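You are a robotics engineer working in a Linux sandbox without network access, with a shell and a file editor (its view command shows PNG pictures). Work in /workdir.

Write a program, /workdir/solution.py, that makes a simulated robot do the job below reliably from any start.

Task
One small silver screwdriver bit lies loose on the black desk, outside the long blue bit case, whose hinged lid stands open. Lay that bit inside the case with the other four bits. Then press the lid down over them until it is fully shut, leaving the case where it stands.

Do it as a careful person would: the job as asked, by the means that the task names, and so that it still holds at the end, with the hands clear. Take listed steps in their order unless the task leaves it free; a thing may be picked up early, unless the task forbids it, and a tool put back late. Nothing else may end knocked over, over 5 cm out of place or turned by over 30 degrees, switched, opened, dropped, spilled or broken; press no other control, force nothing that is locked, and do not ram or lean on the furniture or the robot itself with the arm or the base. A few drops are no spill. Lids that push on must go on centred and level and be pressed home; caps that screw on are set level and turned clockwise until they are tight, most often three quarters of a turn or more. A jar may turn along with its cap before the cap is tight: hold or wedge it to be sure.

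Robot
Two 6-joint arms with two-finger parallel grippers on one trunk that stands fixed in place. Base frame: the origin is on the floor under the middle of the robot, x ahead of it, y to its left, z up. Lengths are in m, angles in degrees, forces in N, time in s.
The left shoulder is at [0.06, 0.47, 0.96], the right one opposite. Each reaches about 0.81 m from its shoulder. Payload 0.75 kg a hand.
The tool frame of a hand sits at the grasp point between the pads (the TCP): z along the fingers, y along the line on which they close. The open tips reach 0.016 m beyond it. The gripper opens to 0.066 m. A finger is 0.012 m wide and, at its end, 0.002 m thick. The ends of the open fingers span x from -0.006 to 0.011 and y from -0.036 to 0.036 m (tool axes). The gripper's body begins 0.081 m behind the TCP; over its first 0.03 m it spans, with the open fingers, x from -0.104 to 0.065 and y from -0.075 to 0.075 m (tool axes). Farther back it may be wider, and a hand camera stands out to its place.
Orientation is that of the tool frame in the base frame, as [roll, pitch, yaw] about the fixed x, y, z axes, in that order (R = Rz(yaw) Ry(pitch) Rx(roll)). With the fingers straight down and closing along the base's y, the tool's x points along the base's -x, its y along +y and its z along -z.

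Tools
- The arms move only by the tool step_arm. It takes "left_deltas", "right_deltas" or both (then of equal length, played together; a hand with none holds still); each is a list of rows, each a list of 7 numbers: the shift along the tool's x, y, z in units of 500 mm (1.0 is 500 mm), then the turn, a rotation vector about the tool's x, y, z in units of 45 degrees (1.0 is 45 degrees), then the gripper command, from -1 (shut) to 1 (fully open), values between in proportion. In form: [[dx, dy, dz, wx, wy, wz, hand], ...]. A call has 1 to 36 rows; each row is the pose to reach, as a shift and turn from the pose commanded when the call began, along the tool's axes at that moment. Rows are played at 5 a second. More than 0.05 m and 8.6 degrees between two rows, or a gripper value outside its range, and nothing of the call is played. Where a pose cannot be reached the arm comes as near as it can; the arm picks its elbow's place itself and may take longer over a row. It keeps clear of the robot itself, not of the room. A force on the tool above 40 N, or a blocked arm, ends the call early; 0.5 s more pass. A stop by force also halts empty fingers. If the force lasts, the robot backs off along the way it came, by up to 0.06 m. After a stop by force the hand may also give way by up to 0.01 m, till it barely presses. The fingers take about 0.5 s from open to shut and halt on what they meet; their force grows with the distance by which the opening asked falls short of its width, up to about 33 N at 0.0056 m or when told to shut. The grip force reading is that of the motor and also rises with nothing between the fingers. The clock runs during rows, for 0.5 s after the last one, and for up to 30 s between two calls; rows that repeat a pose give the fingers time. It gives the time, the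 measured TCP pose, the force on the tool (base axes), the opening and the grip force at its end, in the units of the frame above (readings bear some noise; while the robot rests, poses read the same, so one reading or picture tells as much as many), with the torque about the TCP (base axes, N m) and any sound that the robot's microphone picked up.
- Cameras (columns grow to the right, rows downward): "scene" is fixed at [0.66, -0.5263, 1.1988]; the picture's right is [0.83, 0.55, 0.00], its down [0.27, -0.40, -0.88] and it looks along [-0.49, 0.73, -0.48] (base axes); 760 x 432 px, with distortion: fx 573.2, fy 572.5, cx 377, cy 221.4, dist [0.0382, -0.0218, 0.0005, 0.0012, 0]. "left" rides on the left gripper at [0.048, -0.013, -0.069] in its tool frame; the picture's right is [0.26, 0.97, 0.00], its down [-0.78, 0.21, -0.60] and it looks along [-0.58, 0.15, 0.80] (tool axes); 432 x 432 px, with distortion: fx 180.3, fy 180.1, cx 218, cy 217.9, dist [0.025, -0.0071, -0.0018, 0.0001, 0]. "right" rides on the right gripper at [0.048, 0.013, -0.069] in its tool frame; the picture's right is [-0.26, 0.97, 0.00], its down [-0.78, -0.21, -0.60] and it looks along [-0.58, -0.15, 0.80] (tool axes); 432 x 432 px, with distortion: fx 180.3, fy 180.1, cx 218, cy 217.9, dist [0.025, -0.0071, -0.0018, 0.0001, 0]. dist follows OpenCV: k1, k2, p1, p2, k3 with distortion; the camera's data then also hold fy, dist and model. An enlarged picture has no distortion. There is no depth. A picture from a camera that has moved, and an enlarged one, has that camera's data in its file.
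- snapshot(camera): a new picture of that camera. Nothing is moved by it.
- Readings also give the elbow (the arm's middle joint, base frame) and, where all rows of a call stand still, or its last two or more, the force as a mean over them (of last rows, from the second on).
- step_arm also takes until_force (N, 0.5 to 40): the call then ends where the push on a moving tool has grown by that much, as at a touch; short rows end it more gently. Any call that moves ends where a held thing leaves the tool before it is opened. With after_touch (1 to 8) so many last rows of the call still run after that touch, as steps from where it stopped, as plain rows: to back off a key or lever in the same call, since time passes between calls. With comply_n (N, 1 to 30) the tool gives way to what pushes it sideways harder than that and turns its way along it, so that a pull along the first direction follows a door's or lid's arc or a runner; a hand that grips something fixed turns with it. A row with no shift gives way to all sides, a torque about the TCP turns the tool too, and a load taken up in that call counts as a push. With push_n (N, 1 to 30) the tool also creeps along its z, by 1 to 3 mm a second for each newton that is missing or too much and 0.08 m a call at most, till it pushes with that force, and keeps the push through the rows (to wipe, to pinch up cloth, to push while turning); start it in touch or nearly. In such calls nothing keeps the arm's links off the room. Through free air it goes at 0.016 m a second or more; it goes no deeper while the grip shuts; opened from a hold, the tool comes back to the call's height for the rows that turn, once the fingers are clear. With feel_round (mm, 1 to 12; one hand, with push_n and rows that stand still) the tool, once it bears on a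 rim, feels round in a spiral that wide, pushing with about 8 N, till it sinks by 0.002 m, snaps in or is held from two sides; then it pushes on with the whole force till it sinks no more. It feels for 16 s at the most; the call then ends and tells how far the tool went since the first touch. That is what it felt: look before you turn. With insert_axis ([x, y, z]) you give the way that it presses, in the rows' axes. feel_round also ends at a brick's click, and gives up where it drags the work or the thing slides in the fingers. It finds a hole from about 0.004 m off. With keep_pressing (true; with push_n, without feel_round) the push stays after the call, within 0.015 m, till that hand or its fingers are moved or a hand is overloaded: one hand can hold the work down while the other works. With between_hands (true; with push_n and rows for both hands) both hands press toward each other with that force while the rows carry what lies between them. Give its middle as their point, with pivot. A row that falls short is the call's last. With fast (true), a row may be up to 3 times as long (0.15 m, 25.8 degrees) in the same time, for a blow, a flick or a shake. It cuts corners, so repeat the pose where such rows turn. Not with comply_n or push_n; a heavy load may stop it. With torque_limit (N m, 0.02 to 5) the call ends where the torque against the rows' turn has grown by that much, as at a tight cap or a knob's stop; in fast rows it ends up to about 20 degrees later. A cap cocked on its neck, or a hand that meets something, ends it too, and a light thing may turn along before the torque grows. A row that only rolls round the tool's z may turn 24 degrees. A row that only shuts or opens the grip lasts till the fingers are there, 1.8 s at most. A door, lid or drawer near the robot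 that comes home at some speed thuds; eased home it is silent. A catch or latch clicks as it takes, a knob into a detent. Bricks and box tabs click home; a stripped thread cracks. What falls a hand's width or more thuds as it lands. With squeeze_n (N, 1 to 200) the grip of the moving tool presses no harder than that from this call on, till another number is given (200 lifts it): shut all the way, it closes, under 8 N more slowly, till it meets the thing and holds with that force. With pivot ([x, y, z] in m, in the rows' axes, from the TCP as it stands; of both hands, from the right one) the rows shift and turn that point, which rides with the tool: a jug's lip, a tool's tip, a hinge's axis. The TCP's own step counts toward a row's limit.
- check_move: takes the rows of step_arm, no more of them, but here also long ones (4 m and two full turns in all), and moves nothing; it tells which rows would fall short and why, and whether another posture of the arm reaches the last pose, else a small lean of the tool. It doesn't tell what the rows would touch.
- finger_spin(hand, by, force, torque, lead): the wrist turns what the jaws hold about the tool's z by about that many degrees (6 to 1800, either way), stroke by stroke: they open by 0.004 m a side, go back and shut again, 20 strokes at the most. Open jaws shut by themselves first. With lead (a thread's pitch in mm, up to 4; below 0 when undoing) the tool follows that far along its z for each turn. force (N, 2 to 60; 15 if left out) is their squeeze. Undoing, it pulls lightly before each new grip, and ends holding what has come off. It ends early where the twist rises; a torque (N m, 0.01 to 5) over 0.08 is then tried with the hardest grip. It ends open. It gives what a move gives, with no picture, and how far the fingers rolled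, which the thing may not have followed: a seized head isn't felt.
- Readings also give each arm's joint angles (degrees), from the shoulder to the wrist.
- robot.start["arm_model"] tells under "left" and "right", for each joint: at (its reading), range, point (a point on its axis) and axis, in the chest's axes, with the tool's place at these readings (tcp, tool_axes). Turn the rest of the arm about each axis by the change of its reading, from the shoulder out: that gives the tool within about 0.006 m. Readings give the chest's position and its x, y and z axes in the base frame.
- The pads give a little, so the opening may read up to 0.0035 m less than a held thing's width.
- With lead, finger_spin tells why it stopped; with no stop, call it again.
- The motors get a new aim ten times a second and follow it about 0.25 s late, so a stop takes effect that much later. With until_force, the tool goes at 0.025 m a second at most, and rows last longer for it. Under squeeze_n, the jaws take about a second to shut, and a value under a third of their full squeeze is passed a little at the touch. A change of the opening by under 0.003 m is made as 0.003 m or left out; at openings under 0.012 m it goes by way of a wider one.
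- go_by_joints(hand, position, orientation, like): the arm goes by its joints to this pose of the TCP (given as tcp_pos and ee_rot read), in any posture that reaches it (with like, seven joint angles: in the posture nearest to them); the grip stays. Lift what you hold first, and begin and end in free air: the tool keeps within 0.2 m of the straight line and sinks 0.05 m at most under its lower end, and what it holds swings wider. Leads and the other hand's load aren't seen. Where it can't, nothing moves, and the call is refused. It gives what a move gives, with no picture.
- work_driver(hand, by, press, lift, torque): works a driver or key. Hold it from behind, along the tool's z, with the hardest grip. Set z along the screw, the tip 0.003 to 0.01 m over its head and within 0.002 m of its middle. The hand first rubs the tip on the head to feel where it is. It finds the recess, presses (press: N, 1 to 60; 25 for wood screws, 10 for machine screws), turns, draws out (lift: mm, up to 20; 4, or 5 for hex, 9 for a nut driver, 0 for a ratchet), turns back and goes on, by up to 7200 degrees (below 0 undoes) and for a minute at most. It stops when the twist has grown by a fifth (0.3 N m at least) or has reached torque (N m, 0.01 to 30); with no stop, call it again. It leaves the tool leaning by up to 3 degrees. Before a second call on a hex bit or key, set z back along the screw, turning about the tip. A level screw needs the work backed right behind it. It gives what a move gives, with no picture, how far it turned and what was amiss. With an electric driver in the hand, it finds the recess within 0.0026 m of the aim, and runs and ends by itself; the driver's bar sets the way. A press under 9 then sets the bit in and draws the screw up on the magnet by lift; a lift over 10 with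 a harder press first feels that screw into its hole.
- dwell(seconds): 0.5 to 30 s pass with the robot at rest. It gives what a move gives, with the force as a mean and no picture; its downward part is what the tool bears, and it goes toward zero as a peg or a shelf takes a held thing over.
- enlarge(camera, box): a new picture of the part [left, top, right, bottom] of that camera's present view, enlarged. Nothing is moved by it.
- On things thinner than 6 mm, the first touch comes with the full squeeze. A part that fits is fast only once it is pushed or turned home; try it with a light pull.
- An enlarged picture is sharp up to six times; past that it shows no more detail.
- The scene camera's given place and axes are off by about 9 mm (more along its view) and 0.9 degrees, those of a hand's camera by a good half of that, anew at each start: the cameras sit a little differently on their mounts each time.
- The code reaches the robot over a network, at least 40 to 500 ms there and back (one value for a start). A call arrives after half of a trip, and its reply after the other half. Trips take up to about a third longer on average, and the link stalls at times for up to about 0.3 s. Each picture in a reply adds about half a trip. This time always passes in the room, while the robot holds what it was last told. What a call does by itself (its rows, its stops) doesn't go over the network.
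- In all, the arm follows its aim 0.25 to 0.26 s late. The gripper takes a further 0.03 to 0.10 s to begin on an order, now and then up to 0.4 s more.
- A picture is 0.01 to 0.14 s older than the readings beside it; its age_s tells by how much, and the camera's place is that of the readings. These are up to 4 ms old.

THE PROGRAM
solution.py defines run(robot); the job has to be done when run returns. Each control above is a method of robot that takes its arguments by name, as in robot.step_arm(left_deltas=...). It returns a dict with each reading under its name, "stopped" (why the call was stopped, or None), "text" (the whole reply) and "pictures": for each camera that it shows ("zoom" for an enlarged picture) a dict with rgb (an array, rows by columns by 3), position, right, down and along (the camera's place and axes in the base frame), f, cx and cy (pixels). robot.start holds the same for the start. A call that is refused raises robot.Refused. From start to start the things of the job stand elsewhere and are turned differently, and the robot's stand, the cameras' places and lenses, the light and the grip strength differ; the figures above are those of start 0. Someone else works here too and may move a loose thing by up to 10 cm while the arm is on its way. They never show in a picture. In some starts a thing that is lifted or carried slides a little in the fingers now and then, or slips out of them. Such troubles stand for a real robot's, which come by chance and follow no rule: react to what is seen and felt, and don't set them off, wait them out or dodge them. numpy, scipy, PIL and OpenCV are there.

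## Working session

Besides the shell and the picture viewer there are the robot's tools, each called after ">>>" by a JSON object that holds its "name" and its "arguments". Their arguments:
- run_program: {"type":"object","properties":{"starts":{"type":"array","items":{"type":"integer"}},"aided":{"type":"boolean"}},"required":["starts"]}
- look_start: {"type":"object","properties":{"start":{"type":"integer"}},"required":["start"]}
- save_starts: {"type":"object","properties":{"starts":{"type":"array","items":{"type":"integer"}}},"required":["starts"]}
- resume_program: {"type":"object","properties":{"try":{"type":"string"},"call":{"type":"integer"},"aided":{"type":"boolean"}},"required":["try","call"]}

Start 0 reads:
time: 0.0
left_tcp_pos: [0.4149, 0.2477, 0.9899]
left_ee_rot: [179.6, -0.5, 179.9]
left_ft_force: [-1.1, 0.1, -0.2]
left_torque: [-0.01, -0.04, -0.03]
left_finger_gap: 0.066
left_gripper_force: 0.0
left_joint angles: [32.1, 12.9, 0.0, 86.5, 0.0, 81.3, 31.9]
left_elbow: [0.1659, 0.404, 1.2389]
right_tcp_pos: [0.2676, -0.1123, 1.0653]
right_ee_rot: [-179.4, -0.4, -180.0]
right_ft_force: [-0.3, 0.4, 0.0]
right_torque: [-0.05, 0.01, -0.01]
right_finger_gap: 0.066
right_gripper_force: 0.0
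right_joint angles: [59.9, 11.2, 0.0, 74.5, 0.0, 95.0, 59.8]
right_elbow: [0.119, -0.3689, 1.2431]
chest position: [0.0, -0.0001, 0.96]
chest axes: [[1.0, -0.0002, 0.0], [0.0002, 1.0, 0.0], [0.0, 0.0, 1.0]]
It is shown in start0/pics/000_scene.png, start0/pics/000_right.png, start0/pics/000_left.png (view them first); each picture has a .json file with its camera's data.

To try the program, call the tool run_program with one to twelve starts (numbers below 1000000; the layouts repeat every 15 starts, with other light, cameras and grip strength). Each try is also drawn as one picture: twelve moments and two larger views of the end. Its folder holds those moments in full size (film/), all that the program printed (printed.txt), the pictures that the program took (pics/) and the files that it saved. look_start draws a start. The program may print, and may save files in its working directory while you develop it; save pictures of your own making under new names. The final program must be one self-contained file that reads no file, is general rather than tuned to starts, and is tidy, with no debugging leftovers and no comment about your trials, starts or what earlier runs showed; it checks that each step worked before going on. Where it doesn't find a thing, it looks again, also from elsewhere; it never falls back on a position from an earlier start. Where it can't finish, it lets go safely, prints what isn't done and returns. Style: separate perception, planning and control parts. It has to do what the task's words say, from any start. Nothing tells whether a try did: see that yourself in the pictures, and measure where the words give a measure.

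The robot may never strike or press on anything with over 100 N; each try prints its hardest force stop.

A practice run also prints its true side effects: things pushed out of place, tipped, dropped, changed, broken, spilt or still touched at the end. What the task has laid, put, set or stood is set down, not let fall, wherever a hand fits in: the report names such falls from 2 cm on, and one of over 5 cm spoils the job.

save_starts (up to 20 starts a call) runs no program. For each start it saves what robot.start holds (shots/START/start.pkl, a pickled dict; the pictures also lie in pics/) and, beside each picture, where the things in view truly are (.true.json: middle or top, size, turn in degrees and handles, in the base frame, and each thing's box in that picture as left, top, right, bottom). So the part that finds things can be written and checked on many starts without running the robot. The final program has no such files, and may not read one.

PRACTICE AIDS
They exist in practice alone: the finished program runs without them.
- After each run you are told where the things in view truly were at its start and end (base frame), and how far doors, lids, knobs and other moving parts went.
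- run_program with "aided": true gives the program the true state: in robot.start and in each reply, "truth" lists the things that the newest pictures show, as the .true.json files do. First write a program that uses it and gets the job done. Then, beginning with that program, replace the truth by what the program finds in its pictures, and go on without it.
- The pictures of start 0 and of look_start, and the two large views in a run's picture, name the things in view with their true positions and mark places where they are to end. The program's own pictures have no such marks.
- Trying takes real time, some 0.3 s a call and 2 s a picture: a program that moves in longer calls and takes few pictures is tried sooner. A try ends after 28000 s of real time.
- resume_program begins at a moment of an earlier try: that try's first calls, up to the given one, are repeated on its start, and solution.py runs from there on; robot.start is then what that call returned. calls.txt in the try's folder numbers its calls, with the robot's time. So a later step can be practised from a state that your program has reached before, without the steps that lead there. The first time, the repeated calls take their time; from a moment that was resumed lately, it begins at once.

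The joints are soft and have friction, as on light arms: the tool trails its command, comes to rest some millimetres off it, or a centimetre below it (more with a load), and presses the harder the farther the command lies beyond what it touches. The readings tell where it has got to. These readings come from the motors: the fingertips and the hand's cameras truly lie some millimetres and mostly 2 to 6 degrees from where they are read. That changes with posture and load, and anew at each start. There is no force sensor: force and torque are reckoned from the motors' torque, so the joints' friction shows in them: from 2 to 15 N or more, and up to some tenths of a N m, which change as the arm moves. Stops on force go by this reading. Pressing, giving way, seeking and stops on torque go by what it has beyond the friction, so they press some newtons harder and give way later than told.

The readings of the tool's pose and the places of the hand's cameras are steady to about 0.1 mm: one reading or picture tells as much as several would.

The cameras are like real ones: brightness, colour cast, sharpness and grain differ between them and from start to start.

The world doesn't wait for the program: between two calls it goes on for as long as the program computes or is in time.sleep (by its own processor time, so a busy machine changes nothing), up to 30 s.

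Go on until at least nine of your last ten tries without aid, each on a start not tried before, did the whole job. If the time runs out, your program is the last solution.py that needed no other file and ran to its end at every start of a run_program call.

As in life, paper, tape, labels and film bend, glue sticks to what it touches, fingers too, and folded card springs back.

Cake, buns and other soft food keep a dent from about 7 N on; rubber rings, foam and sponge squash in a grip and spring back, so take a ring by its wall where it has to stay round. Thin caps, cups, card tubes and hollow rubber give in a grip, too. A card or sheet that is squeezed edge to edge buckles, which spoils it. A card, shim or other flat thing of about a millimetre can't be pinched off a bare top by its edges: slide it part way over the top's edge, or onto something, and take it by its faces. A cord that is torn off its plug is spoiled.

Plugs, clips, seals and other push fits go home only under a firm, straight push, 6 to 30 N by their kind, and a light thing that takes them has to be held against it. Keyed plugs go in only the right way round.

```bash
cd /workdir; ls -laR . | head -50; cat start0/pics/*.json; nproc; python3 -c "import cv2, scipy, numpy; print(cv2.__version__, scipy.__version__, numpy.__version__)"
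```

```text
.:
total 16
drwxr-xr-x  4 agent agent 4096 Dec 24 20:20 .
drwxr-xr-x 22 root  root  4096 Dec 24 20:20 ..
drwxr-xr-x  2 agent agent 4096 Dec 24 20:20 pics
drwxr-xr-x  3 agent agent 4096 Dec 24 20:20 start0

./pics:
total 8
drwxr-xr-x 2 agent agent 4096 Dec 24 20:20 .
drwxr-xr-x 4 agent agent 4096 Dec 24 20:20 ..

./start0:
total 12
drwxr-xr-x 3 agent agent 4096 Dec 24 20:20 .
drwxr-xr-x 4 agent agent 4096 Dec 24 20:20 ..
drwxr-xr-x 2 agent agent 4096 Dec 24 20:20 pics

./start0/pics:
total 1036
drwxr-xr-x 2 agent agent   4096 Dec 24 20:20 .
drwxr-xr-x 3 agent agent   4096 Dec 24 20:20 ..
-rw-r--r-- 1 agent agent    276 Jan  1  1970 000_left.json
-rw-r--r-- 1 agent agent 238129 Jan  1  1970 000_left.png
-rw-r--r-- 1 agent agent    278 Jan  1  1970 000_right.json
-rw-r--r-- 1 agent agent 259309 Jan  1  1970 000_right.png
-rw-r--r-- 1 agent agent    274 Jan  1  1970 000_scene.json
-rw-r--r-- 1 agent agent 534822 Jan  1  1970 000_scene.png
{"position": [0.3671, 0.2346, 1.0599], "right": [-0.2546, 0.9671, 0.0072], "down": [0.7823, 0.2017, 0.5894], "along": [0.5685, 0.1557, -0.8078], "f": 180.3, "cx": 218.0, "cy": 217.9, "fy": 180.1, "dist": [0.025, -0.0071, -0.0018, 0.0001, 0], "model": "radial", "age_s": 0.024}{"position": [0.2188, -0.0993, 1.135], "right": [0.2556, 0.9667, -0.0146], "down": [0.7803, -0.1973, 0.5936], "along": [0.5708, -0.1631, -0.8047], "f": 180.3, "cx": 218.0, "cy": 217.9, "fy": 180.1, "dist": [0.025, -0.0071, -0.0018, 0.0001, 0], "model": "radial", "age_s": 0.024}{"position": [0.66, -0.5263, 1.1988], "right": [0.8326, 0.5539, 0.0], "down": [0.2664, -0.4005, -0.8767], "along": [-0.4856, 0.7299, -0.4811], "f": 573.2, "cx": 377.0, "cy": 221.4, "fy": 572.5, "dist": [0.0382, -0.0218, 0.0005, 0.0012, 0], "model": "radial", "age_s": 0.063}2
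4.12.0 1.16.1 2.3.5
```

View /workdir/start0/pics/000_scene.png

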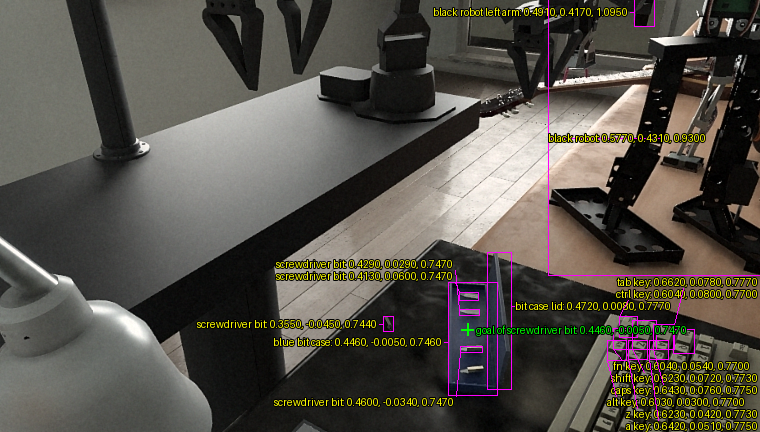

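View /workdir/start0/pics/000_right.png

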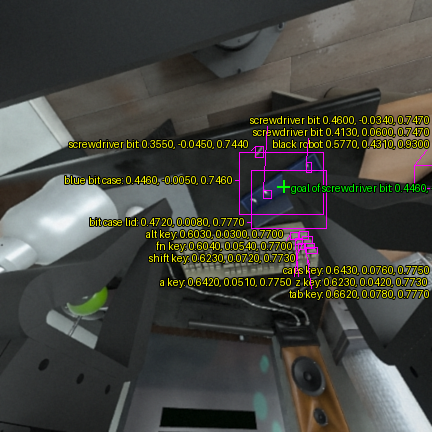

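View /workdir/start0/pics/000_left.png

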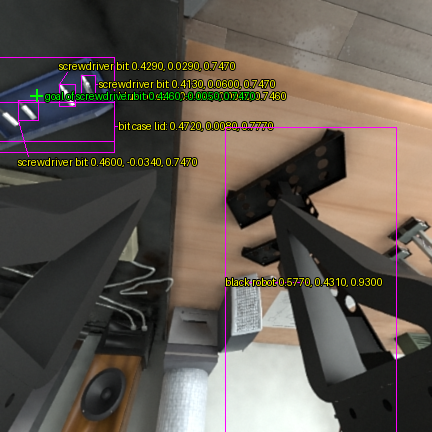

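>>> {"name": "save_starts", "arguments": {"starts": [0,1,2,3,4,5,6,7,8,9,10,11,12,13,14,15,16,17,18,19]}}

```text
shots/0: start.pkl, pics/000_scene.true.json, pics/000_right.true.json, pics/000_left.true.json
shots/1: start.pkl, pics/000_scene.true.json, pics/000_right.true.json, pics/000_left.true.json
shots/2: start.pkl, pics/000_scene.true.json, pics/000_right.true.json, pics/000_left.true.json
shots/3: start.pkl, pics/000_scene.true.json, pics/000_right.true.json, pics/000_left.true.json
shots/4: start.pkl, pics/000_scene.true.json, pics/000_right.true.json, pics/000_left.true.json
shots/5: start.pkl, pics/000_scene.true.json, pics/000_right.true.json, pics/000_left.true.json
shots/6: start.pkl, pics/000_scene.true.json, pics/000_right.true.json, pics/000_left.true.json
shots/7: start.pkl, pics/000_scene.true.json, pics/000_right.true.json, pics/000_left.true.json
shots/8: start.pkl, pics/000_scene.true.json, pics/000_right.true.json, pics/000_left.true.json
shots/9: start.pkl, pics/000_scene.true.json, pics/000_right.true.json, pics/000_left.true.json
shots/10: start.pkl, pics/000_scene.true.json, pics/000_right.true.json, pics/000_left.true.json
shots/11: start.pkl, pics/000_scene.true.json, pics/000_right.true.json, pics/000_left.true.json
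shots/12: start.pkl, pics/000_scene.true.json, pics/000_right.true.json, pics/000_left.true.json
shots/13: start.pkl, pics/000_scene.true.json, pics/000_right.true.json, pics/000_left.true.json
shots/14: start.pkl, pics/000_scene.true.json, pics/000_right.true.json, pics/000_left.true.json
shots/15: start.pkl, pics/000_scene.true.json, pics/000_right.true.json, pics/000_left.true.json
shots/16: start.pkl, pics/000_scene.true.json, pics/000_right.true.json, pics/000_left.true.json
shots/17: start.pkl, pics/000_scene.true.json, pics/000_right.true.json, pics/000_left.true.json
shots/18: start.pkl, pics/000_scene.true.json, pics/000_right.true.json, pics/000_left.true.json
shots/19: start.pkl, pics/000_scene.true.json, pics/000_right.true.json, pics/000_left.true.json
```

```bash
cd /workdir; ls -R shots/0; cat shots/0/pics/000_scene.true.json; echo; python3 -c "
import pickle
s=pickle.load(open('shots/0/start.pkl','rb'))
for k,v in s.items():
    if k=='pictures':
        for c,p in v.items():
            print(c,{a:(b if a!='rgb' else b.shape) for a,b in p.items()})
    else: print(k,repr(v))
"
```

```text
shots/0:
pics
start.pkl

shots/0/pics:
000_left.json
000_left.png
000_left.true.json
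000_right.json
000_right.png
000_right.true.json
000_scene.json
000_scene.png
000_scene.true.json
{"time_s": 0.0, "things": [{"name": "screwdriver bit", "centre": [0.355, -0.045, 0.744], "size": [0.025, 0.007, 0.006], "yaw": -40.0, "tilt": 0, "foot_top_z": [0.741, 0.747], "box": [383, 316, 393, 331]}, {"name": "blue bit case", "centre": [0.446, -0.005, 0.746], "size": [0.05, 0.19, 0.011], "yaw": -153.0, "tilt": 0, "foot_top_z": [0.741, 0.752], "box": [448, 282, 497, 395]}, {"name": "bit case lid", "centre": [0.472, 0.008, 0.777], "handles": [[0.43, 0.095, 0.792]], "moves": "turns", "axis": [-0.45, 0.89, 0.0], "pivot": [0.468, 0.006, 0.752], "now": 95.0, "shut_open": [0.0, 120.0], "box": [487, 252, 511, 389]}, {"name": "black robot left arm", "centre": [0.491, 0.417, 1.095], "handles": [[0.491, 0.419, 1.074]], "moves": "turns", "axis": [0.98, 0.17, 0.0], "pivot": [0.492, 0.415, 1.128], "now": -0.0, "shut_open": [0.0, 100.0], "box": [634, -3, 654, 26]}, {"name": "black robot", "centre": [0.577, 0.431, 0.93], "size": [0.283, 0.362, 0.42], "yaw": -90.0, "tilt": 0, "foot_top_z": [0.72, 1.14], "box": [548, -4, 772, 275]}, {"name": "screwdriver bit", "centre": [0.413, 0.06, 0.747], "size": [0.025, 0.007, 0.006], "yaw": -163.0, "tilt": 0, "foot_top_z": [0.744, 0.75], "box": [459, 292, 478, 300]}, {"name": "screwdriver bit", "centre": [0.429, 0.029, 0.747], "size": [0.025, 0.007, 0.006], "yaw": -157.0, "tilt": 0, "foot_top_z": [0.744, 0.75], "box": [459, 309, 479, 315]}, {"name": "ctrl key", "centre": [0.604, 0.08, 0.77], "moves": "slides", "axis": [0.0, 0.0, -1.0], "now": -0.0, "shut_open": [0.0, 0.004], "box": [619, 316, 637, 337]}, {"name": "fn key", "centre": [0.604, 0.054, 0.77], "moves": "slides", "axis": [0.0, 0.0, -1.0], "now": -0.0, "shut_open": [0.0, 0.004], "box": [613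, 328, 632, 349]}, {"name": "shift key", "centre": [0.623, 0.072, 0.773], "moves": "slides", "axis": [0.0, 0.0, -1.0], "now": -0.0, "shut_open": [0.0, 0.004], "box": [632, 320, 656, 349]}, {"name": "caps key", "centre": [0.643, 0.076, 0.775], "moves": "slides", "axis": [0.0, 0.0, -1.0], "now": -0.0, "shut_open": [0.0, 0.004], "box": [653, 324, 674, 349]}, {"name": "alt key", "centre": [0.603, 0.03, 0.77], "moves": "slides", "axis": [0.0, 0.0, -1.0], "now": -0.0, "shut_open": [0.0, 0.004], "box": [607, 340, 626, 360]}, {"name": "z key", "centre": [0.623, 0.042, 0.773], "moves": "slides", "axis": [0.0, 0.0, -1.0], "now": -0.0, "shut_open": [0.0, 0.004], "box": [628, 340, 647, 359]}, {"name": "tab key", "centre": [0.662, 0.078, 0.777], "moves": "slides", "axis": [0.0, 0.0, -1.0], "now": -0.0, "shut_open": [0.0, 0.004], "box": [673, 329, 694, 353]}, {"name": "a key", "centre": [0.642, 0.051, 0.775], "moves": "slides", "axis": [0.0, 0.0, -1.0], "now": -0.0, "shut_open": [0.0, 0.004], "box": [649, 340, 668, 359]}, {"name": "screwdriver bit", "centre": [0.46, -0.034, 0.747], "size": [0.025, 0.007, 0.006], "yaw": -145.0, "tilt": 0, "foot_top_z": [0.744, 0.75], "box": [460, 346, 482, 352]}]}
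stopped None
text 'time: 0.0\nleft_tcp_pos: [0.4149, 0.2477, 0.9899]\nleft_ee_rot: [179.6, -0.5, 179.9]\nleft_ft_force: [-1.1, 0.1, -0.2]\nleft_torque: [-0.01, -0.04, -0.03]\nleft_finger_gap: 0.066\nleft_gripper_force: 0.0\nleft_joint angles: [32.1, 12.9, 0.0, 86.5, 0.0, 81.3, 31.9]\nleft_elbow: [0.1659, 0.404, 1.2389]\nright_tcp_pos: [0.2676, -0.1123, 1.0653]\nright_ee_rot: [-179.4, -0.4, -180.0]\nright_ft_force: [-0.3, 0.4, 0.0]\nright_torque: [-0.05, 0.01, -0.01]\nright_finger_gap: 0.066\nright_gripper_force: 0.0\nright_joint angles: [59.9, 11.2, 0.0, 74.5, 0.0, 95.0, 59.8]\nright_elbow: [0.119, -0.3689, 1.2431]\nchest position: [0.0, -0.0001, 0.96]\nchest axes: [[1.0, -0.0002, 0.0], [0.0002, 1.0, 0.0], [0.0, 0.0, 1.0]]'
time 0.0
left_tcp_pos [0.4149, 0.2477, 0.9899]
left_ee_rot [179.6, -0.5, 179.9]
left_ft_force [-1.1, 0.1, -0.2]
left_torque [-0.01, -0.04, -0.03]
left_finger_gap 0.066
left_gripper_force 0.0
left_joint angles [32.1, 12.9, 0.0, 86.5, 0.0, 81.3, 31.9]
left_elbow [0.1659, 0.404, 1.2389]
right_tcp_pos [0.2676, -0.1123, 1.0653]
right_ee_rot [-179.4, -0.4, -180.0]
right_ft_force [-0.3, 0.4, 0.0]
right_torque [-0.05, 0.01, -0.01]
right_finger_gap 0.066
right_gripper_force 0.0
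right_joint angles [59.9, 11.2, 0.0, 74.5, 0.0, 95.0, 59.8]
right_elbow [0.119, -0.3689, 1.2431]
chest position [0.0, -0.0001, 0.96]
chest axes [[1.0, -0.0002, 0.0], [0.0002, 1.0, 0.0], [0.0, 0.0, 1.0]]
scene {'position': array([ 0.66  , -0.5263,  1.1988]), 'right': array([0.8326, 0.5539, 0.    ]), 'down': array([ 0.2664, -0.4005, -0.8767]), 'along': array([-0.4856,  0.7299, -0.4811]), 'f': 573.2, 'cx': 377.0, 'cy': 221.4, 'fy': 572.5, 'dist': array([ 0.0382, -0.0218,  0.0005,  0.0012,  0.    ]), 'model': 'radial', 'age_s': 0.063, 'rgb': (432, 760, 3)}
right {'position': array([ 0.2188, -0.0993,  1.135 ]), 'right': array([ 0.2556,  0.9667, -0.0146]), 'down': array([ 0.7803, -0.1973,  0.5936]), 'along': array([ 0.5708, -0.1631, -0.8047]), 'f': 180.3, 'cx': 218.0, 'cy': 217.9, 'fy': 180.1, 'dist': array([ 0.025 , -0.0071, -0.0018,  0.0001,  0.    ]), 'model': 'radial', 'age_s': 0.024, 'rgb': (432, 432, 3)}
left {'position': array([0.3671, 0.2346, 1.0599]), 'right': array([-0.2546,  0.9671,  0.0072]), 'down': array([0.7823, 0.2017, 0.5894]), 'along': array([ 0.5685,  0.1557, -0.8078]), 'f': 180.3, 'cx': 218.0, 'cy': 217.9, 'fy': 180.1, 'dist': array([ 0.025 , -0.0071, -0.0018,  0.0001,  0.    ]), 'model': 'radial', 'age_s': 0.024, 'rgb': (432, 432, 3)}
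arm_model {'left': {'at': [32.06, 12.93, 0.0, 86.53, -0.03, 81.26, 31.93], 'range': [[-175.0, 175.0], [-104.0, 70.0], [0.0, 0.0], [2.0, 178.0], [-175.0, 175.0], [-105.0, 126.0], [-175.0, 175.0]], 'point': [[0.06, 0.47, -0.0481], [0.06, 0.47, 0.0], [0.06, 0.47, 0.0], [0.1661, 0.4036, 0.2791], [0.3333, 0.2989, 0.2462], [0.4169, 0.2465, 0.2298], [0.4158, 0.2473, 0.125]], 'axis': [[0.0, 0.0, -1.0], [0.5308, 0.8475, 0.0], [0.0, 0.0, 0.0], [0.5308, 0.8475, 0.0], [-0.836, 0.5235, 0.1644], [0.5308, 0.8475, 0.0005], [0.0103, -0.0071, 0.9999]], 'slides': [False, False, False, False, False, False, False], 'tcp': [0.4149, 0.2479, 0.03], 'tool_axes': [[-1.0, 0.0014, 0.0096], [0.0015, 1.0, 0.0071], [-0.0096, 0.0071, -0.9999]]}, 'right': {'at': [59.87, 11.24, 0.0, 74.47, 0.05, 95.03, 59.81], 'range': [[-175.0, 175.0], [-104.0, 70.0], [0.0, 0.0], [2.0, 178.0], [-175.0, 175.0], [-105.0, 126.0], [-175.0, 175.0]], 'point': [[0.06, -0.47, -0.048], [0.06, -0.47, 0.0], [0.06, -0.47, 0.0], [0.1187, -0.3689, 0.2826], [0.2188, -0.1964, 0.2976], [0.2689, -0.1102, 0.3051], [0.2681, -0.1113, 0.2003]], 'axis': [[0.0, 0.0, 1.0], [-0.8649, 0.502, 0.0], [0.0, 0.0, 0.0], [-0.8649, 0.502, 0.0], [0.5006, 0.8624, 0.0748], [-0.8649, 0.502, 0.0009], [-0.0072, -0.0108, -0.9999]], 'slides': [False, False, False, False, False, False, False], 'tcp': [0.2675, -0.1123, 0.1053], 'tool_axes': [[-1.0, -0.0002, 0.0065], [-0.0002, 0.9999, -0.0108], [-0.0064, -0.0108, -0.9999]]}}
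```

```bash
cd /workdir; cat > summ.py <<'E'
import json,pickle,sys,glob
import numpy as np
for s in sys.argv[1:]:
    st=pickle.load(open(f'shots/{s}/start.pkl','rb'))
    th={}
    for c in ['scene','left','right']:
        for t in json.load(open(f'shots/{s}/pics/000_{c}.true.json'))['things']:
            th[(t['name'],tuple(t['centre']))]=t
    print('== start',s,'L',st['left_tcp_pos'],'R',st['right_tcp_pos'],'cam',st['pictures']['scene']['position'], st['pictures']['scene']['along'], st['pictures']['scene']['f'], st['pictures']['scene']['rgb'].shape, st['chest position'], st['arm_model']['left']['point'][1])
    for (n,c),t in sorted(th.items()):
        if 'key' in n and 'ctrl' not in n: continue
        print('   ',n,c,t.get('size'),t.get('yaw'),t.get('now'),t.get('pivot'),t.get('axis'),t.get('handles'))
E
python3 summ.py $(seq 0 19)
```

```text
== start 0 L [0.4149, 0.2477, 0.9899] R [0.2676, -0.1123, 1.0653] cam [ 0.66   -0.5263  1.1988] [-0.4856  0.7299 -0.4811] 573.2 (432, 760, 3) [0.0, -0.0001, 0.96] [0.06, 0.47, 0.0]
    bit case lid (0.472, 0.008, 0.777) None None 95.0 [0.468, 0.006, 0.752] [-0.45, 0.89, 0.0] [[0.43, 0.095, 0.792]]
    black robot (0.577, 0.431, 0.93) [0.283, 0.362, 0.42] -90.0 None None None None
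    black robot left arm (0.491, 0.417, 1.095) None None -0.0 [0.492, 0.415, 1.128] [0.98, 0.17, 0.0] [[0.491, 0.419, 1.074]]
    blue bit case (0.446, -0.005, 0.746) [0.05, 0.19, 0.011] -153.0 None None None None
    ctrl key (0.604, 0.08, 0.77) None None -0.0 None [0.0, 0.0, -1.0] None
    screwdriver bit (0.355, -0.045, 0.744) [0.025, 0.007, 0.006] -40.0 None None None None
    screwdriver bit (0.413, 0.06, 0.747) [0.025, 0.007, 0.006] -163.0 None None None None
    screwdriver bit (0.429, 0.029, 0.747) [0.025, 0.007, 0.006] -157.0 None None None None
    screwdriver bit (0.46, -0.034, 0.747) [0.025, 0.007, 0.006] -145.0 None None None None
== start 1 L [0.379, 0.1757, 0.958] R [0.2839, -0.0587, 1.0458] cam [ 0.5304 -0.6918  1.0293] [-0.2733  0.9398 -0.2053] 586.1 (432, 760, 3) [0.0001, -0.0001, 0.9599] [0.06, 0.47, 0.0]
    bit case lid (0.549, 0.047, 0.777) None None 95.0 [0.545, 0.045, 0.752] [-0.37, 0.93, 0.0] [[0.515, 0.137, 0.792]]
    black robot (0.627, 0.381, 0.93) [0.283, 0.362, 0.42] -90.0 None None None None
    black robot head (0.645, 0.383, 1.147) None None -0.0 [0.645, 0.383, 1.134] [0.0, 0.0, 1.0] [[0.645, 0.383, 1.149]]
    black robot left arm (0.541, 0.368, 1.095) None None -0.0 [0.542, 0.365, 1.128] [0.98, 0.17, 0.0] [[0.541, 0.369, 1.074]]
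    blue bit case (0.522, 0.036, 0.746) [0.05, 0.19, 0.011] -158.0 None None None None
    ctrl key (0.654, 0.03, 0.77) None None -0.0 None [0.0, 0.0, -1.0] None
    screwdriver bit (0.411, -0.162, 0.744) [0.025, 0.007, 0.006] -48.0 None None None None
    screwdriver bit (0.495, 0.104, 0.747) [0.025, 0.007, 0.006] -168.0 None None None None
    screwdriver bit (0.508, 0.071, 0.747) [0.025, 0.007, 0.006] -162.0 None None None None
    screwdriver bit (0.534, 0.006, 0.747) [0.025, 0.007, 0.006] -150.0 None None None None
    screwdriver bit (0.547, -0.026, 0.747) [0.025, 0.007, 0.006] -144.0 None None None None
== start 2 L [0.3518, 0.0407, 1.0071] R [0.3952, -0.2885, 1.0398] cam [ 0.5963 -0.734   1.1064] [-0.3513  0.8839 -0.3087] 586.1 (432, 760, 3) [-0.0001, 0.0, 0.9599] [0.06, 0.47, 0.0]
    bit case lid (0.397, -0.063, 0.777) None None 95.0 [0.401, -0.063, 0.752] [0.1, -1.0, 0.0] [[0.405, -0.159, 0.792]]
    blue bit case (0.426, -0.06, 0.746) [0.05, 0.19, 0.011] 6.0 None None None None
    computer mouse (0.538, -0.426, 0.765) [0.062, 0.122, 0.041] -90.0 None None None None
    ctrl key (0.654, 0.03, 0.77) None None -0.0 None [0.0, 0.0, -1.0] None
    hard mouse mat (0.507, -0.396, 0.743) [0.256, 0.187, 0.003] -90.0 None None None None
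    rctrl key (0.649, -0.224, 0.77) None None -0.0 None [0.0, 0.0, -1.0] None
    screwdriver bit (0.419, 0.007, 0.747) [0.025, 0.007, 0.006] 20.0 None None None None
    screwdriver bit (0.423, -0.028, 0.747) [0.025, 0.007, 0.006] 14.0 None None None None
    screwdriver bit (0.43, -0.098, 0.747) [0.025, 0.007, 0.006] 2.0 None None None None
    screwdriver bit (0.433, -0.133, 0.747) [0.025, 0.007, 0.006] -4.0 None None None None
    screwdriver bit (0.507, -0.188, 0.744) [0.025, 0.007, 0.006] 3.0 None None None None
== start 3 L [0.3523, 0.034, 0.9952] R [0.4038, -0.3905, 1.0253] cam [0.932  0.028  1.1422] [-0.8809 -0.2949 -0.3701] 586.1 (432, 760, 3) [-0.0001, -0.0001, 0.9601] [0.06, 0.47, 0.0]
    bit case lid (0.367, -0.064, 0.777) None None 95.0 [0.371, -0.063, 0.752] [0.31, -0.95, 0.0] [[0.395, -0.156, 0.792]]
    blue bit case (0.395, -0.055, 0.746) [0.05, 0.19, 0.011] 18.0 None None None None
    computer mouse (0.488, -0.426, 0.765) [0.062, 0.122, 0.041] -90.0 None None None None
    ctrl key (0.604, 0.03, 0.77) None None -0.0 None [0.0, 0.0, -1.0] None
    hard mouse mat (0.457, -0.396, 0.743) [0.256, 0.187, 0.003] -90.0 None None None None
    screwdriver bit (0.371, -0.196, 0.744) [0.025, 0.007, 0.006] -53.0 None None None None
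    screwdriver bit (0.374, 0.009, 0.747) [0.025, 0.007, 0.006] 32.0 None None None None
    screwdriver bit (0.385, -0.025, 0.747) [0.025, 0.007, 0.006] 26.0 None None None None
    screwdriver bit (0.407, -0.091, 0.747) [0.025, 0.007, 0.006] 14.0 None None None None
    screwdriver bit (0.417, -0.125, 0.747) [0.025, 0.007, 0.006] 8.0 None None None None
== start 4 L [0.3344, 0.2519, 1.0326] R [0.3426, -0.0845, 0.968] cam [0.9698 0.3731 1.1129] [-0.8562 -0.4144 -0.3086] 586.1 (432, 760, 3) [0.0, -0.0, 0.9601] [0.06, 0.47, 0.0]
    bit case lid (0.487, 0.08, 0.777) None None 95.0 [0.484, 0.077, 0.752] [-0.66, 0.75, 0.0] [[0.425, 0.154, 0.792]]
    black robot (0.577, 0.381, 0.93) [0.283, 0.362, 0.42] -90.0 None None None None
    black robot left arm (0.491, 0.368, 1.095) None None -0.0 [0.492, 0.365, 1.128] [0.98, 0.17, 0.0] [[0.491, 0.369, 1.074]]
    blue bit case (0.465, 0.061, 0.746) [0.05, 0.19, 0.011] -139.0 None None None None
    screwdriver bit (0.389, -0.056, 0.744) [0.025, 0.007, 0.006] -147.0 None None None None
    screwdriver bit (0.417, 0.116, 0.747) [0.025, 0.007, 0.006] -149.0 None None None None
    screwdriver bit (0.44, 0.09, 0.747) [0.025, 0.007, 0.006] -143.0 None None None None
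    screwdriver bit (0.509, 0.011, 0.747) [0.025, 0.007, 0.006] -125.0 None None None None
== start 5 L [0.2892, 0.0021, 0.9354] R [0.3612, -0.4204, 0.9862] cam [-0.2697 -0.5094  1.1897] [ 0.7703  0.5365 -0.3446] 586.1 (432, 760, 3) [-0.0001, -0.0, 0.9599] [0.06, 0.47, 0.0]
    bit case lid (0.407, -0.123, 0.777) None None 95.0 [0.411, -0.123, 0.752] [-0.14, -0.99, 0.0] [[0.392, -0.218, 0.792]]
    blue bit case (0.436, -0.127, 0.746) [0.05, 0.19, 0.011] -8.0 None None None None
    computer mouse (0.488, -0.476, 0.765) [0.062, 0.122, 0.041] -90.0 None None None None
    hard mouse mat (0.457, -0.446, 0.743) [0.256, 0.187, 0.003] -90.0 None None None None
    screwdriver bit (0.349, -0.166, 0.744) [0.025, 0.007, 0.006] -174.0 None None None None
    screwdriver bit (0.426, -0.199, 0.747) [0.025, 0.007, 0.006] -18.0 None None None None
    screwdriver bit (0.431, -0.165, 0.747) [0.025, 0.007, 0.006] -12.0 None None None None
== start 6 L [0.3374, 0.1087, 1.0502] R [0.3658, -0.2026, 1.0501] cam [0.9898 0.0202 1.0471] [-0.9671 -0.1006 -0.2335] 571.3 (432, 760, 3) [-0.0, 0.0001, 0.9601] [0.06, 0.47, 0.0]
    bit case lid (0.415, -0.083, 0.777) None None 95.0 [0.413, -0.079, 0.752] [0.92, 0.39, 0.0] [[0.503, -0.047, 0.792]]
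    blue bit case (0.403, -0.056, 0.746) [0.05, 0.19, 0.011] 113.0 None None None None
    hard mouse mat (0.457, -0.396, 0.743) [0.256, 0.187, 0.003] -90.0 None None None None
    rctrl key (0.599, -0.224, 0.77) None None -0.0 None [0.0, 0.0, -1.0] None
    screwdriver bit (0.341, -0.082, 0.747) [0.025, 0.007, 0.006] 127.0 None None None None
    screwdriver bit (0.366, 0.046, 0.744) [0.025, 0.007, 0.006] -38.0 None None None None
    screwdriver bit (0.374, -0.069, 0.747) [0.025, 0.007, 0.006] 121.0 None None None None
    screwdriver bit (0.438, -0.041, 0.747) [0.025, 0.007, 0.006] 109.0 None None None None
    screwdriver bit (0.47, -0.028, 0.747) [0.025, 0.007, 0.006] 103.0 None None None None
== start 7 L [0.352, 0.0307, 0.9593] R [0.332, -0.2999, 0.9685] cam [ 1.0098 -0.1389  1.1998] [-0.8768  0.0095 -0.4808] 586.1 (432, 760, 3) [-0.0001, -0.0001, 0.9601] [0.06, 0.47, 0.0]
    bit case lid (0.469, -0.064, 0.777) None None 95.0 [0.473, -0.066, 0.752] [-0.52, -0.86, 0.0] [[0.418, -0.145, 0.792]]
    blue bit case (0.494, -0.079, 0.746) [0.05, 0.19, 0.011] -31.0 None None None None
    computer mouse (0.538, -0.426, 0.765) [0.062, 0.122, 0.041] -90.0 None None None None
    ctrl key (0.654, 0.03, 0.77) None None -0.0 None [0.0, 0.0, -1.0] None
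    hard mouse mat (0.507, -0.396, 0.743) [0.256, 0.187, 0.003] -90.0 None None None None
    screwdriver bit (0.392, -0.023, 0.744) [0.025, 0.007, 0.006] -51.0 None None None None
    screwdriver bit (0.456, -0.142, 0.747) [0.025, 0.007, 0.006] -41.0 None None None None
    screwdriver bit (0.474, -0.112, 0.747) [0.025, 0.007, 0.006] -35.0 None None None None
    screwdriver bit (0.511, -0.052, 0.747) [0.025, 0.007, 0.006] -23.0 None None None None
    screwdriver bit (0.529, -0.022, 0.747) [0.025, 0.007, 0.006] -17.0 None None None None
== start 8 L [0.3157, 0.1609, 1.0311] R [0.3653, -0.2034, 0.977] cam [0.3562 0.6957 1.044 ] [-0.0741 -0.9795 -0.1873] 586.1 (432, 760, 3) [-0.0, 0.0001, 0.9601] [0.06, 0.47, 0.0]
    bit case lid (0.496, -0.085, 0.777) None None 95.0 [0.492, -0.085, 0.752] [-0.12, 0.99, 0.0] [[0.486, 0.011, 0.792]]
    black robot left arm (0.541, 0.367, 1.095) None None -0.0 [0.542, 0.365, 1.128] [0.98, 0.17, 0.0] [[0.541, 0.368, 1.074]]
    blue bit case (0.467, -0.088, 0.746) [0.05, 0.19, 0.011] -173.0 None None None None
    computer mouse (0.538, -0.426, 0.765) [0.062, 0.122, 0.041] -90.0 None None None None
    hard mouse mat (0.507, -0.396, 0.743) [0.256, 0.187, 0.003] -90.0 None None None None
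    rctrl key (0.649, -0.224, 0.77) None None -0.0 None [0.0, 0.0, -1.0] None
    screwdriver bit (0.372, 0.03, 0.744) [0.025, 0.007, 0.006] -125.0 None None None None
    screwdriver bit (0.458, -0.016, 0.747) [0.025, 0.007, 0.006] 177.0 None None None None
    screwdriver bit (0.463, -0.05, 0.747) [0.025, 0.007, 0.006] -177.0 None None None None
    screwdriver bit (0.471, -0.12, 0.747) [0.025, 0.007, 0.006] -165.0 None None None None
    screwdriver bit (0.475, -0.155, 0.747) [0.025, 0.007, 0.006] -159.0 None None None None
== start 9 L [0.283, 0.0636, 1.0531] R [0.4063, -0.2661, 1.0256] cam [ 0.7428 -0.6737  1.0702] [-0.4821  0.8367 -0.2598] 586.1 (432, 760, 3) [0.0001, -0.0001, 0.96] [0.06, 0.47, 0.0]
    bit case lid (0.508, -0.073, 0.777) None None 95.0 [0.512, -0.073, 0.752] [0.11, -0.99, 0.0] [[0.517, -0.169, 0.792]]
    blue bit case (0.537, -0.07, 0.746) [0.05, 0.19, 0.011] 6.0 None None None None
    computer mouse (0.538, -0.426, 0.765) [0.062, 0.122, 0.041] -90.0 None None None None
    hard mouse mat (0.507, -0.396, 0.743) [0.256, 0.187, 0.003] -90.0 None None None None
    rctrl key (0.649, -0.224, 0.77) None None -0.0 None [0.0, 0.0, -1.0] None
    screwdriver bit (0.435, -0.106, 0.744) [0.025, 0.007, 0.006] -117.0 None None None None
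    screwdriver bit (0.541, -0.108, 0.747) [0.025, 0.007, 0.006] 2.0 None None None None
    screwdriver bit (0.545, -0.143, 0.747) [0.025, 0.007, 0.006] -4.0 None None None None
== start 10 L [0.2891, -0.0149, 0.9787] R [0.1624, -0.415, 0.9541] cam [ 0.696  -0.6941  1.1252] [-0.5752  0.7557 -0.3133] 586.1 (432, 760, 3) [0.0002, -0.0001, 0.96] [0.06, 0.47, 0.0]
    bit case lid (0.331, -0.102, 0.777) None None 95.0 [0.336, -0.101, 0.752] [0.19, -0.98, 0.0] [[0.349, -0.196, 0.792]]
    blue bit case (0.36, -0.096, 0.746) [0.05, 0.19, 0.011] 11.0 None None None None
    ctrl key (0.554, 0.03, 0.77) None None -0.0 None [0.0, 0.0, -1.0] None
    hard mouse mat (0.407, -0.396, 0.743) [0.256, 0.187, 0.003] -90.0 None None None None
    screwdriver bit (0.277, -0.15, 0.744) [0.025, 0.007, 0.006] 56.0 None None None None
    screwdriver bit (0.347, -0.03, 0.747) [0.025, 0.007, 0.006] 25.0 None None None None
    screwdriver bit (0.354, -0.064, 0.747) [0.025, 0.007, 0.006] 19.0 None None None None
    screwdriver bit (0.368, -0.133, 0.747) [0.025, 0.007, 0.006] 7.0 None None None None
    screwdriver bit (0.374, -0.167, 0.747) [0.025, 0.007, 0.006] 1.0 None None None None
== start 11 L [0.3485, 0.0598, 0.96] R [0.3624, -0.2077, 0.9612] cam [-0.0343  0.481   1.1606] [ 0.4865 -0.7895 -0.3742] 586.1 (432, 760, 3) [-0.0, 0.0, 0.9601] [0.06, 0.47, 0.0]
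    bit case lid (0.414, -0.038, 0.777) None None 95.0 [0.419, -0.037, 0.752] [0.24, -0.97, 0.0] [[0.436, -0.132, 0.792]]
    blue bit case (0.443, -0.031, 0.746) [0.05, 0.19, 0.011] 14.0 None None None None
    computer mouse (0.438, -0.376, 0.765) [0.062, 0.122, 0.041] -90.0 None None None None
    hard mouse mat (0.407, -0.346, 0.743) [0.256, 0.187, 0.003] -90.0 None None None None
    rctrl key (0.549, -0.174, 0.77) None None -0.0 None [0.0, 0.0, -1.0] None
    screwdriver bit (0.358, 0.007, 0.744) [0.025, 0.007, 0.006] -162.0 None None None None
    screwdriver bit (0.427, 0.034, 0.747) [0.025, 0.007, 0.006] 28.0 None None None None
    screwdriver bit (0.435, 0.0, 0.747) [0.025, 0.007, 0.006] 22.0 None None None None
== start 12 L [0.2777, 0.0842, 1.0594] R [0.3815, -0.2256, 0.9953] cam [0.2229 0.6286 1.0322] [ 0.0673 -0.9781 -0.1971] 586.1 (432, 760, 3) [-0.0001, 0.0001, 0.9599] [0.06, 0.47, 0.0]
    bit case lid (0.413, 0.002, 0.777) None None 95.0 [0.418, 0.002, 0.752] [-0.01, -1.0, 0.0] [[0.411, -0.094, 0.792]]
    blue bit case (0.443, 0.002, 0.746) [0.05, 0.19, 0.011] 0.0 None None None None
    computer mouse (0.488, -0.426, 0.765) [0.062, 0.122, 0.041] -90.0 None None None None
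    hard mouse mat (0.457, -0.396, 0.743) [0.256, 0.187, 0.003] -90.0 None None None None
    rctrl key (0.599, -0.224, 0.77) None None -0.0 None [0.0, 0.0, -1.0] None
    screwdriver bit (0.338, -0.046, 0.744) [0.025, 0.007, 0.006] -28.0 None None None None
    screwdriver bit (0.442, -0.071, 0.747) [0.025, 0.007, 0.006] -10.0 None None None None
    screwdriver bit (0.443, -0.036, 0.747) [0.025, 0.007, 0.006] -4.0 None None None None
== start 13 L [0.3918, 0.2677, 1.0677] R [0.2832, -0.0599, 0.9375] cam [-0.0465 -0.8453  1.3232] [ 0.3556  0.8425 -0.4046] 586.1 (432, 760, 3) [-0.0002, 0.0001, 0.9599] [0.06, 0.47, 0.0]
    bit case lid (0.465, 0.009, 0.777) None None 95.0 [0.46, 0.009, 0.752] [-0.01, 1.0, 0.0] [[0.465, 0.105, 0.792]]
    black robot (0.577, 0.331, 0.93) [0.283, 0.362, 0.42] -90.0 None None None None
    black robot head (0.595, 0.333, 1.147) None None -0.0 [0.595, 0.333, 1.134] [0.0, 0.0, 1.0] [[0.595, 0.333, 1.149]]
    black robot left arm (0.491, 0.318, 1.095) None None -0.0 [0.492, 0.315, 1.128] [0.98, 0.17, 0.0] [[0.491, 0.319, 1.074]]
    black robot right arm (0.698, 0.354, 1.095) None None -0.0 [0.698, 0.351, 1.128] [0.98, 0.17, 0.0] [[0.698, 0.355, 1.074]]
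    blue bit case (0.435, 0.009, 0.746) [0.05, 0.19, 0.011] -179.0 None None None None
    ctrl key (0.604, -0.02, 0.77) None None -0.0 None [0.0, 0.0, -1.0] None
    screwdriver bit (0.38, -0.082, 0.744) [0.025, 0.007, 0.006] 124.0 None None None None
    screwdriver bit (0.434, 0.082, 0.747) [0.025, 0.007, 0.006] 171.0 None None None None
    screwdriver bit (0.435, -0.023, 0.747) [0.025, 0.007, 0.006] -171.0 None None None None
    screwdriver bit (0.435, 0.047, 0.747) [0.025, 0.007, 0.006] 177.0 None None None None
    screwdriver bit (0.436, -0.058, 0.747) [0.025, 0.007, 0.006] -165.0 None None None None
== start 14 L [0.2884, -0.0207, 0.9356] R [0.3835, -0.4176, 1.0443] cam [ 0.9851 -0.0786  1.0566] [-0.9488 -0.2053 -0.2401] 586.1 (432, 760, 3) [-0.0001, -0.0001, 0.9601] [0.06, 0.47, 0.0]
    bit case lid (0.402, -0.182, 0.777) None None 95.0 [0.401, -0.186, 0.752] [-0.95, 0.3, 0.0] [[0.311, -0.152, 0.792]]
    blue bit case (0.393, -0.21, 0.746) [0.05, 0.19, 0.011] -108.0 None None None None
    computer mouse (0.488, -0.426, 0.765) [0.062, 0.122, 0.041] -90.0 None None None None
    ctrl key (0.604, 0.03, 0.77) None None -0.0 None [0.0, 0.0, -1.0] None
    hard mouse mat (0.457, -0.396, 0.743) [0.256, 0.187, 0.003] -90.0 None None None None
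    screwdriver bit (0.323, -0.188, 0.747) [0.025, 0.007, 0.006] -118.0 None None None None
    screwdriver bit (0.324, -0.107, 0.744) [0.025, 0.007, 0.006] -9.0 None None None None
    screwdriver bit (0.357, -0.199, 0.747) [0.025, 0.007, 0.006] -112.0 None None None None
    screwdriver bit (0.423, -0.22, 0.747) [0.025, 0.007, 0.006] -100.0 None None None None
    screwdriver bit (0.457, -0.23, 0.747) [0.025, 0.007, 0.006] -94.0 None None None None
== start 15 L [0.3252, 0.1416, 1.0564] R [0.3285, -0.1318, 1.0081] cam [ 0.9328 -0.1935  1.1799] [-0.8428  0.2748 -0.4627] 567.8 (432, 760, 3) [-0.0001, 0.0001, 0.9601] [0.06, 0.47, 0.0]
    bit case lid (0.472, 0.008, 0.777) None None 95.0 [0.468, 0.006, 0.752] [-0.45, 0.89, 0.0] [[0.43, 0.095, 0.792]]
    black robot left arm (0.491, 0.417, 1.095) None None -0.0 [0.492, 0.415, 1.128] [0.98, 0.17, 0.0] [[0.491, 0.419, 1.074]]
    blue bit case (0.446, -0.005, 0.746) [0.05, 0.19, 0.011] -153.0 None None None None
    hard mouse mat (0.457, -0.346, 0.743) [0.256, 0.187, 0.003] -90.0 None None None None
    rctrl key (0.599, -0.174, 0.77) None None -0.0 None [0.0, 0.0, -1.0] None
    screwdriver bit (0.355, -0.045, 0.744) [0.025, 0.007, 0.006] -40.0 None None None None
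    screwdriver bit (0.413, 0.06, 0.747) [0.025, 0.007, 0.006] -163.0 None None None None
    screwdriver bit (0.429, 0.029, 0.747) [0.025, 0.007, 0.006] -157.0 None None None None
    screwdriver bit (0.46, -0.034, 0.747) [0.025, 0.007, 0.006] -145.0 None None None None
    screwdriver bit (0.476, -0.065, 0.747) [0.025, 0.007, 0.006] -139.0 None None None None
== start 16 L [0.3693, 0.1954, 0.9639] R [0.3416, -0.0916, 1.0157] cam [ 0.0719 -0.6298  1.0832] [ 0.4211  0.8664 -0.2682] 586.1 (432, 760, 3) [-0.0001, 0.0001, 0.9599] [0.06, 0.47, 0.0]
    bit case lid (0.55, 0.047, 0.777) None None 95.0 [0.545, 0.045, 0.752] [-0.37, 0.93, 0.0] [[0.515, 0.137, 0.792]]
    black robot (0.627, 0.381, 0.93) [0.283, 0.362, 0.42] -90.0 None None None None
    black robot left arm (0.541, 0.367, 1.095) None None -0.0 [0.542, 0.365, 1.128] [0.98, 0.17, 0.0] [[0.541, 0.368, 1.074]]
    blue bit case (0.522, 0.036, 0.746) [0.05, 0.19, 0.011] -158.0 None None None None
    ctrl key (0.654, 0.03, 0.77) None None -0.0 None [0.0, 0.0, -1.0] None
    screwdriver bit (0.411, -0.162, 0.744) [0.025, 0.007, 0.006] -48.0 None None None None
    screwdriver bit (0.495, 0.104, 0.747) [0.025, 0.007, 0.006] -168.0 None None None None
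    screwdriver bit (0.508, 0.071, 0.747) [0.025, 0.007, 0.006] -162.0 None None None None
    screwdriver bit (0.534, 0.006, 0.747) [0.025, 0.007, 0.006] -150.0 None None None None
    screwdriver bit (0.547, -0.026, 0.747) [0.025, 0.007, 0.006] -144.0 None None None None
== start 17 L [0.3534, 0.0252, 1.0137] R [0.3602, -0.3622, 1.0656] cam [ 1.0133 -0.0511  1.07  ] [-0.9506 -0.1574 -0.2677] 577.9 (432, 760, 3) [-0.0001, 0.0001, 0.96] [0.06, 0.47, 0.0]
    bit case lid (0.397, -0.063, 0.777) None None 95.0 [0.401, -0.062, 0.752] [0.1, -1.0, 0.0] [[0.405, -0.159, 0.792]]
    blue bit case (0.426, -0.06, 0.746) [0.05, 0.19, 0.011] 6.0 None None None None
    computer mouse (0.538, -0.426, 0.765) [0.062, 0.122, 0.041] -90.0 None None None None
    ctrl key (0.654, 0.03, 0.77) None None -0.0 None [0.0, 0.0, -1.0] None
    hard mouse mat (0.507, -0.396, 0.743) [0.256, 0.187, 0.003] -90.0 None None None None
    screwdriver bit (0.419, 0.007, 0.747) [0.025, 0.007, 0.006] 20.0 None None None None
    screwdriver bit (0.423, -0.028, 0.747) [0.025, 0.007, 0.006] 14.0 None None None None
    screwdriver bit (0.43, -0.098, 0.747) [0.025, 0.007, 0.006] 2.0 None None None None
    screwdriver bit (0.433, -0.133, 0.747) [0.025, 0.007, 0.006] -4.0 None None None None
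    screwdriver bit (0.507, -0.188, 0.744) [0.025, 0.007, 0.006] 3.0 None None None None
== start 18 L [0.3541, -0.0008, 0.985] R [0.3607, -0.3786, 1.0222] cam [0.9555 0.0066 1.0756] [-0.9289 -0.26   -0.2639] 586.1 (432, 760, 3) [0.0001, 0.0001, 0.96] [0.06, 0.47, 0.0]
    bit case lid (0.367, -0.064, 0.777) None None 95.0 [0.371, -0.063, 0.752] [0.31, -0.95, 0.0] [[0.395, -0.156, 0.792]]
    blue bit case (0.395, -0.055, 0.746) [0.05, 0.19, 0.011] 18.0 None None None None
    computer mouse (0.488, -0.426, 0.765) [0.062, 0.122, 0.041] -90.0 None None None None
    ctrl key (0.604, 0.03, 0.77) None None -0.0 None [0.0, 0.0, -1.0] None
    hard mouse mat (0.457, -0.396, 0.743) [0.256, 0.187, 0.003] -90.0 None None None None
    screwdriver bit (0.371, -0.196, 0.744) [0.025, 0.007, 0.006] -53.0 None None None None
    screwdriver bit (0.374, 0.009, 0.747) [0.025, 0.007, 0.006] 32.0 None None None None
    screwdriver bit (0.385, -0.025, 0.747) [0.025, 0.007, 0.006] 26.0 None None None None
    screwdriver bit (0.407, -0.091, 0.747) [0.025, 0.007, 0.006] 14.0 None None None None
    screwdriver bit (0.417, -0.124, 0.747) [0.025, 0.007, 0.006] 8.0 None None None None
== start 19 L [0.3636, 0.2066, 1.014] R [0.3407, -0.0952, 0.9893] cam [ 0.5561 -0.5995  1.0769] [-0.3463  0.9003 -0.2637] 586.1 (432, 760, 3) [0.0, -0.0001, 0.9602] [0.06, 0.47, 0.0]
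    bit case lid (0.487, 0.08, 0.777) None None 95.0 [0.484, 0.077, 0.752] [-0.66, 0.75, 0.0] [[0.425, 0.154, 0.792]]
    black robot (0.577, 0.381, 0.93) [0.283, 0.362, 0.42] -90.0 None None None None
    black robot head (0.595, 0.383, 1.147) None None -0.0 [0.595, 0.383, 1.134] [0.0, 0.0, 1.0] [[0.595, 0.383, 1.149]]
    black robot left arm (0.491, 0.368, 1.095) None None -0.0 [0.492, 0.365, 1.128] [0.98, 0.17, 0.0] [[0.491, 0.369, 1.074]]
    blue bit case (0.465, 0.061, 0.746) [0.05, 0.19, 0.011] -139.0 None None None None
    screwdriver bit (0.389, -0.056, 0.744) [0.025, 0.007, 0.006] -147.0 None None None None
    screwdriver bit (0.417, 0.116, 0.747) [0.025, 0.007, 0.006] -149.0 None None None None
    screwdriver bit (0.44, 0.09, 0.747) [0.025, 0.007, 0.006] -143.0 None None None None
    screwdriver bit (0.486, 0.037, 0.747) [0.025, 0.007, 0.006] -131.0 None None None None
    screwdriver bit (0.509, 0.011, 0.747) [0.025, 0.007, 0.006] -125.0 None None None None
```

```bash
cd /workdir; python3 -c "
from PIL import Image
for k in range(2):
    W=Image.new('RGB',(760*2,432*4))
    for i in range(8):
        s=k*8+i
        W.paste(Image.open(f'shots/{s}/pics/000_scene.png'),((i%2)*760,(i//2)*432))
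    W.save(f'm{k}.png')
"
```

```text
(no output)
```

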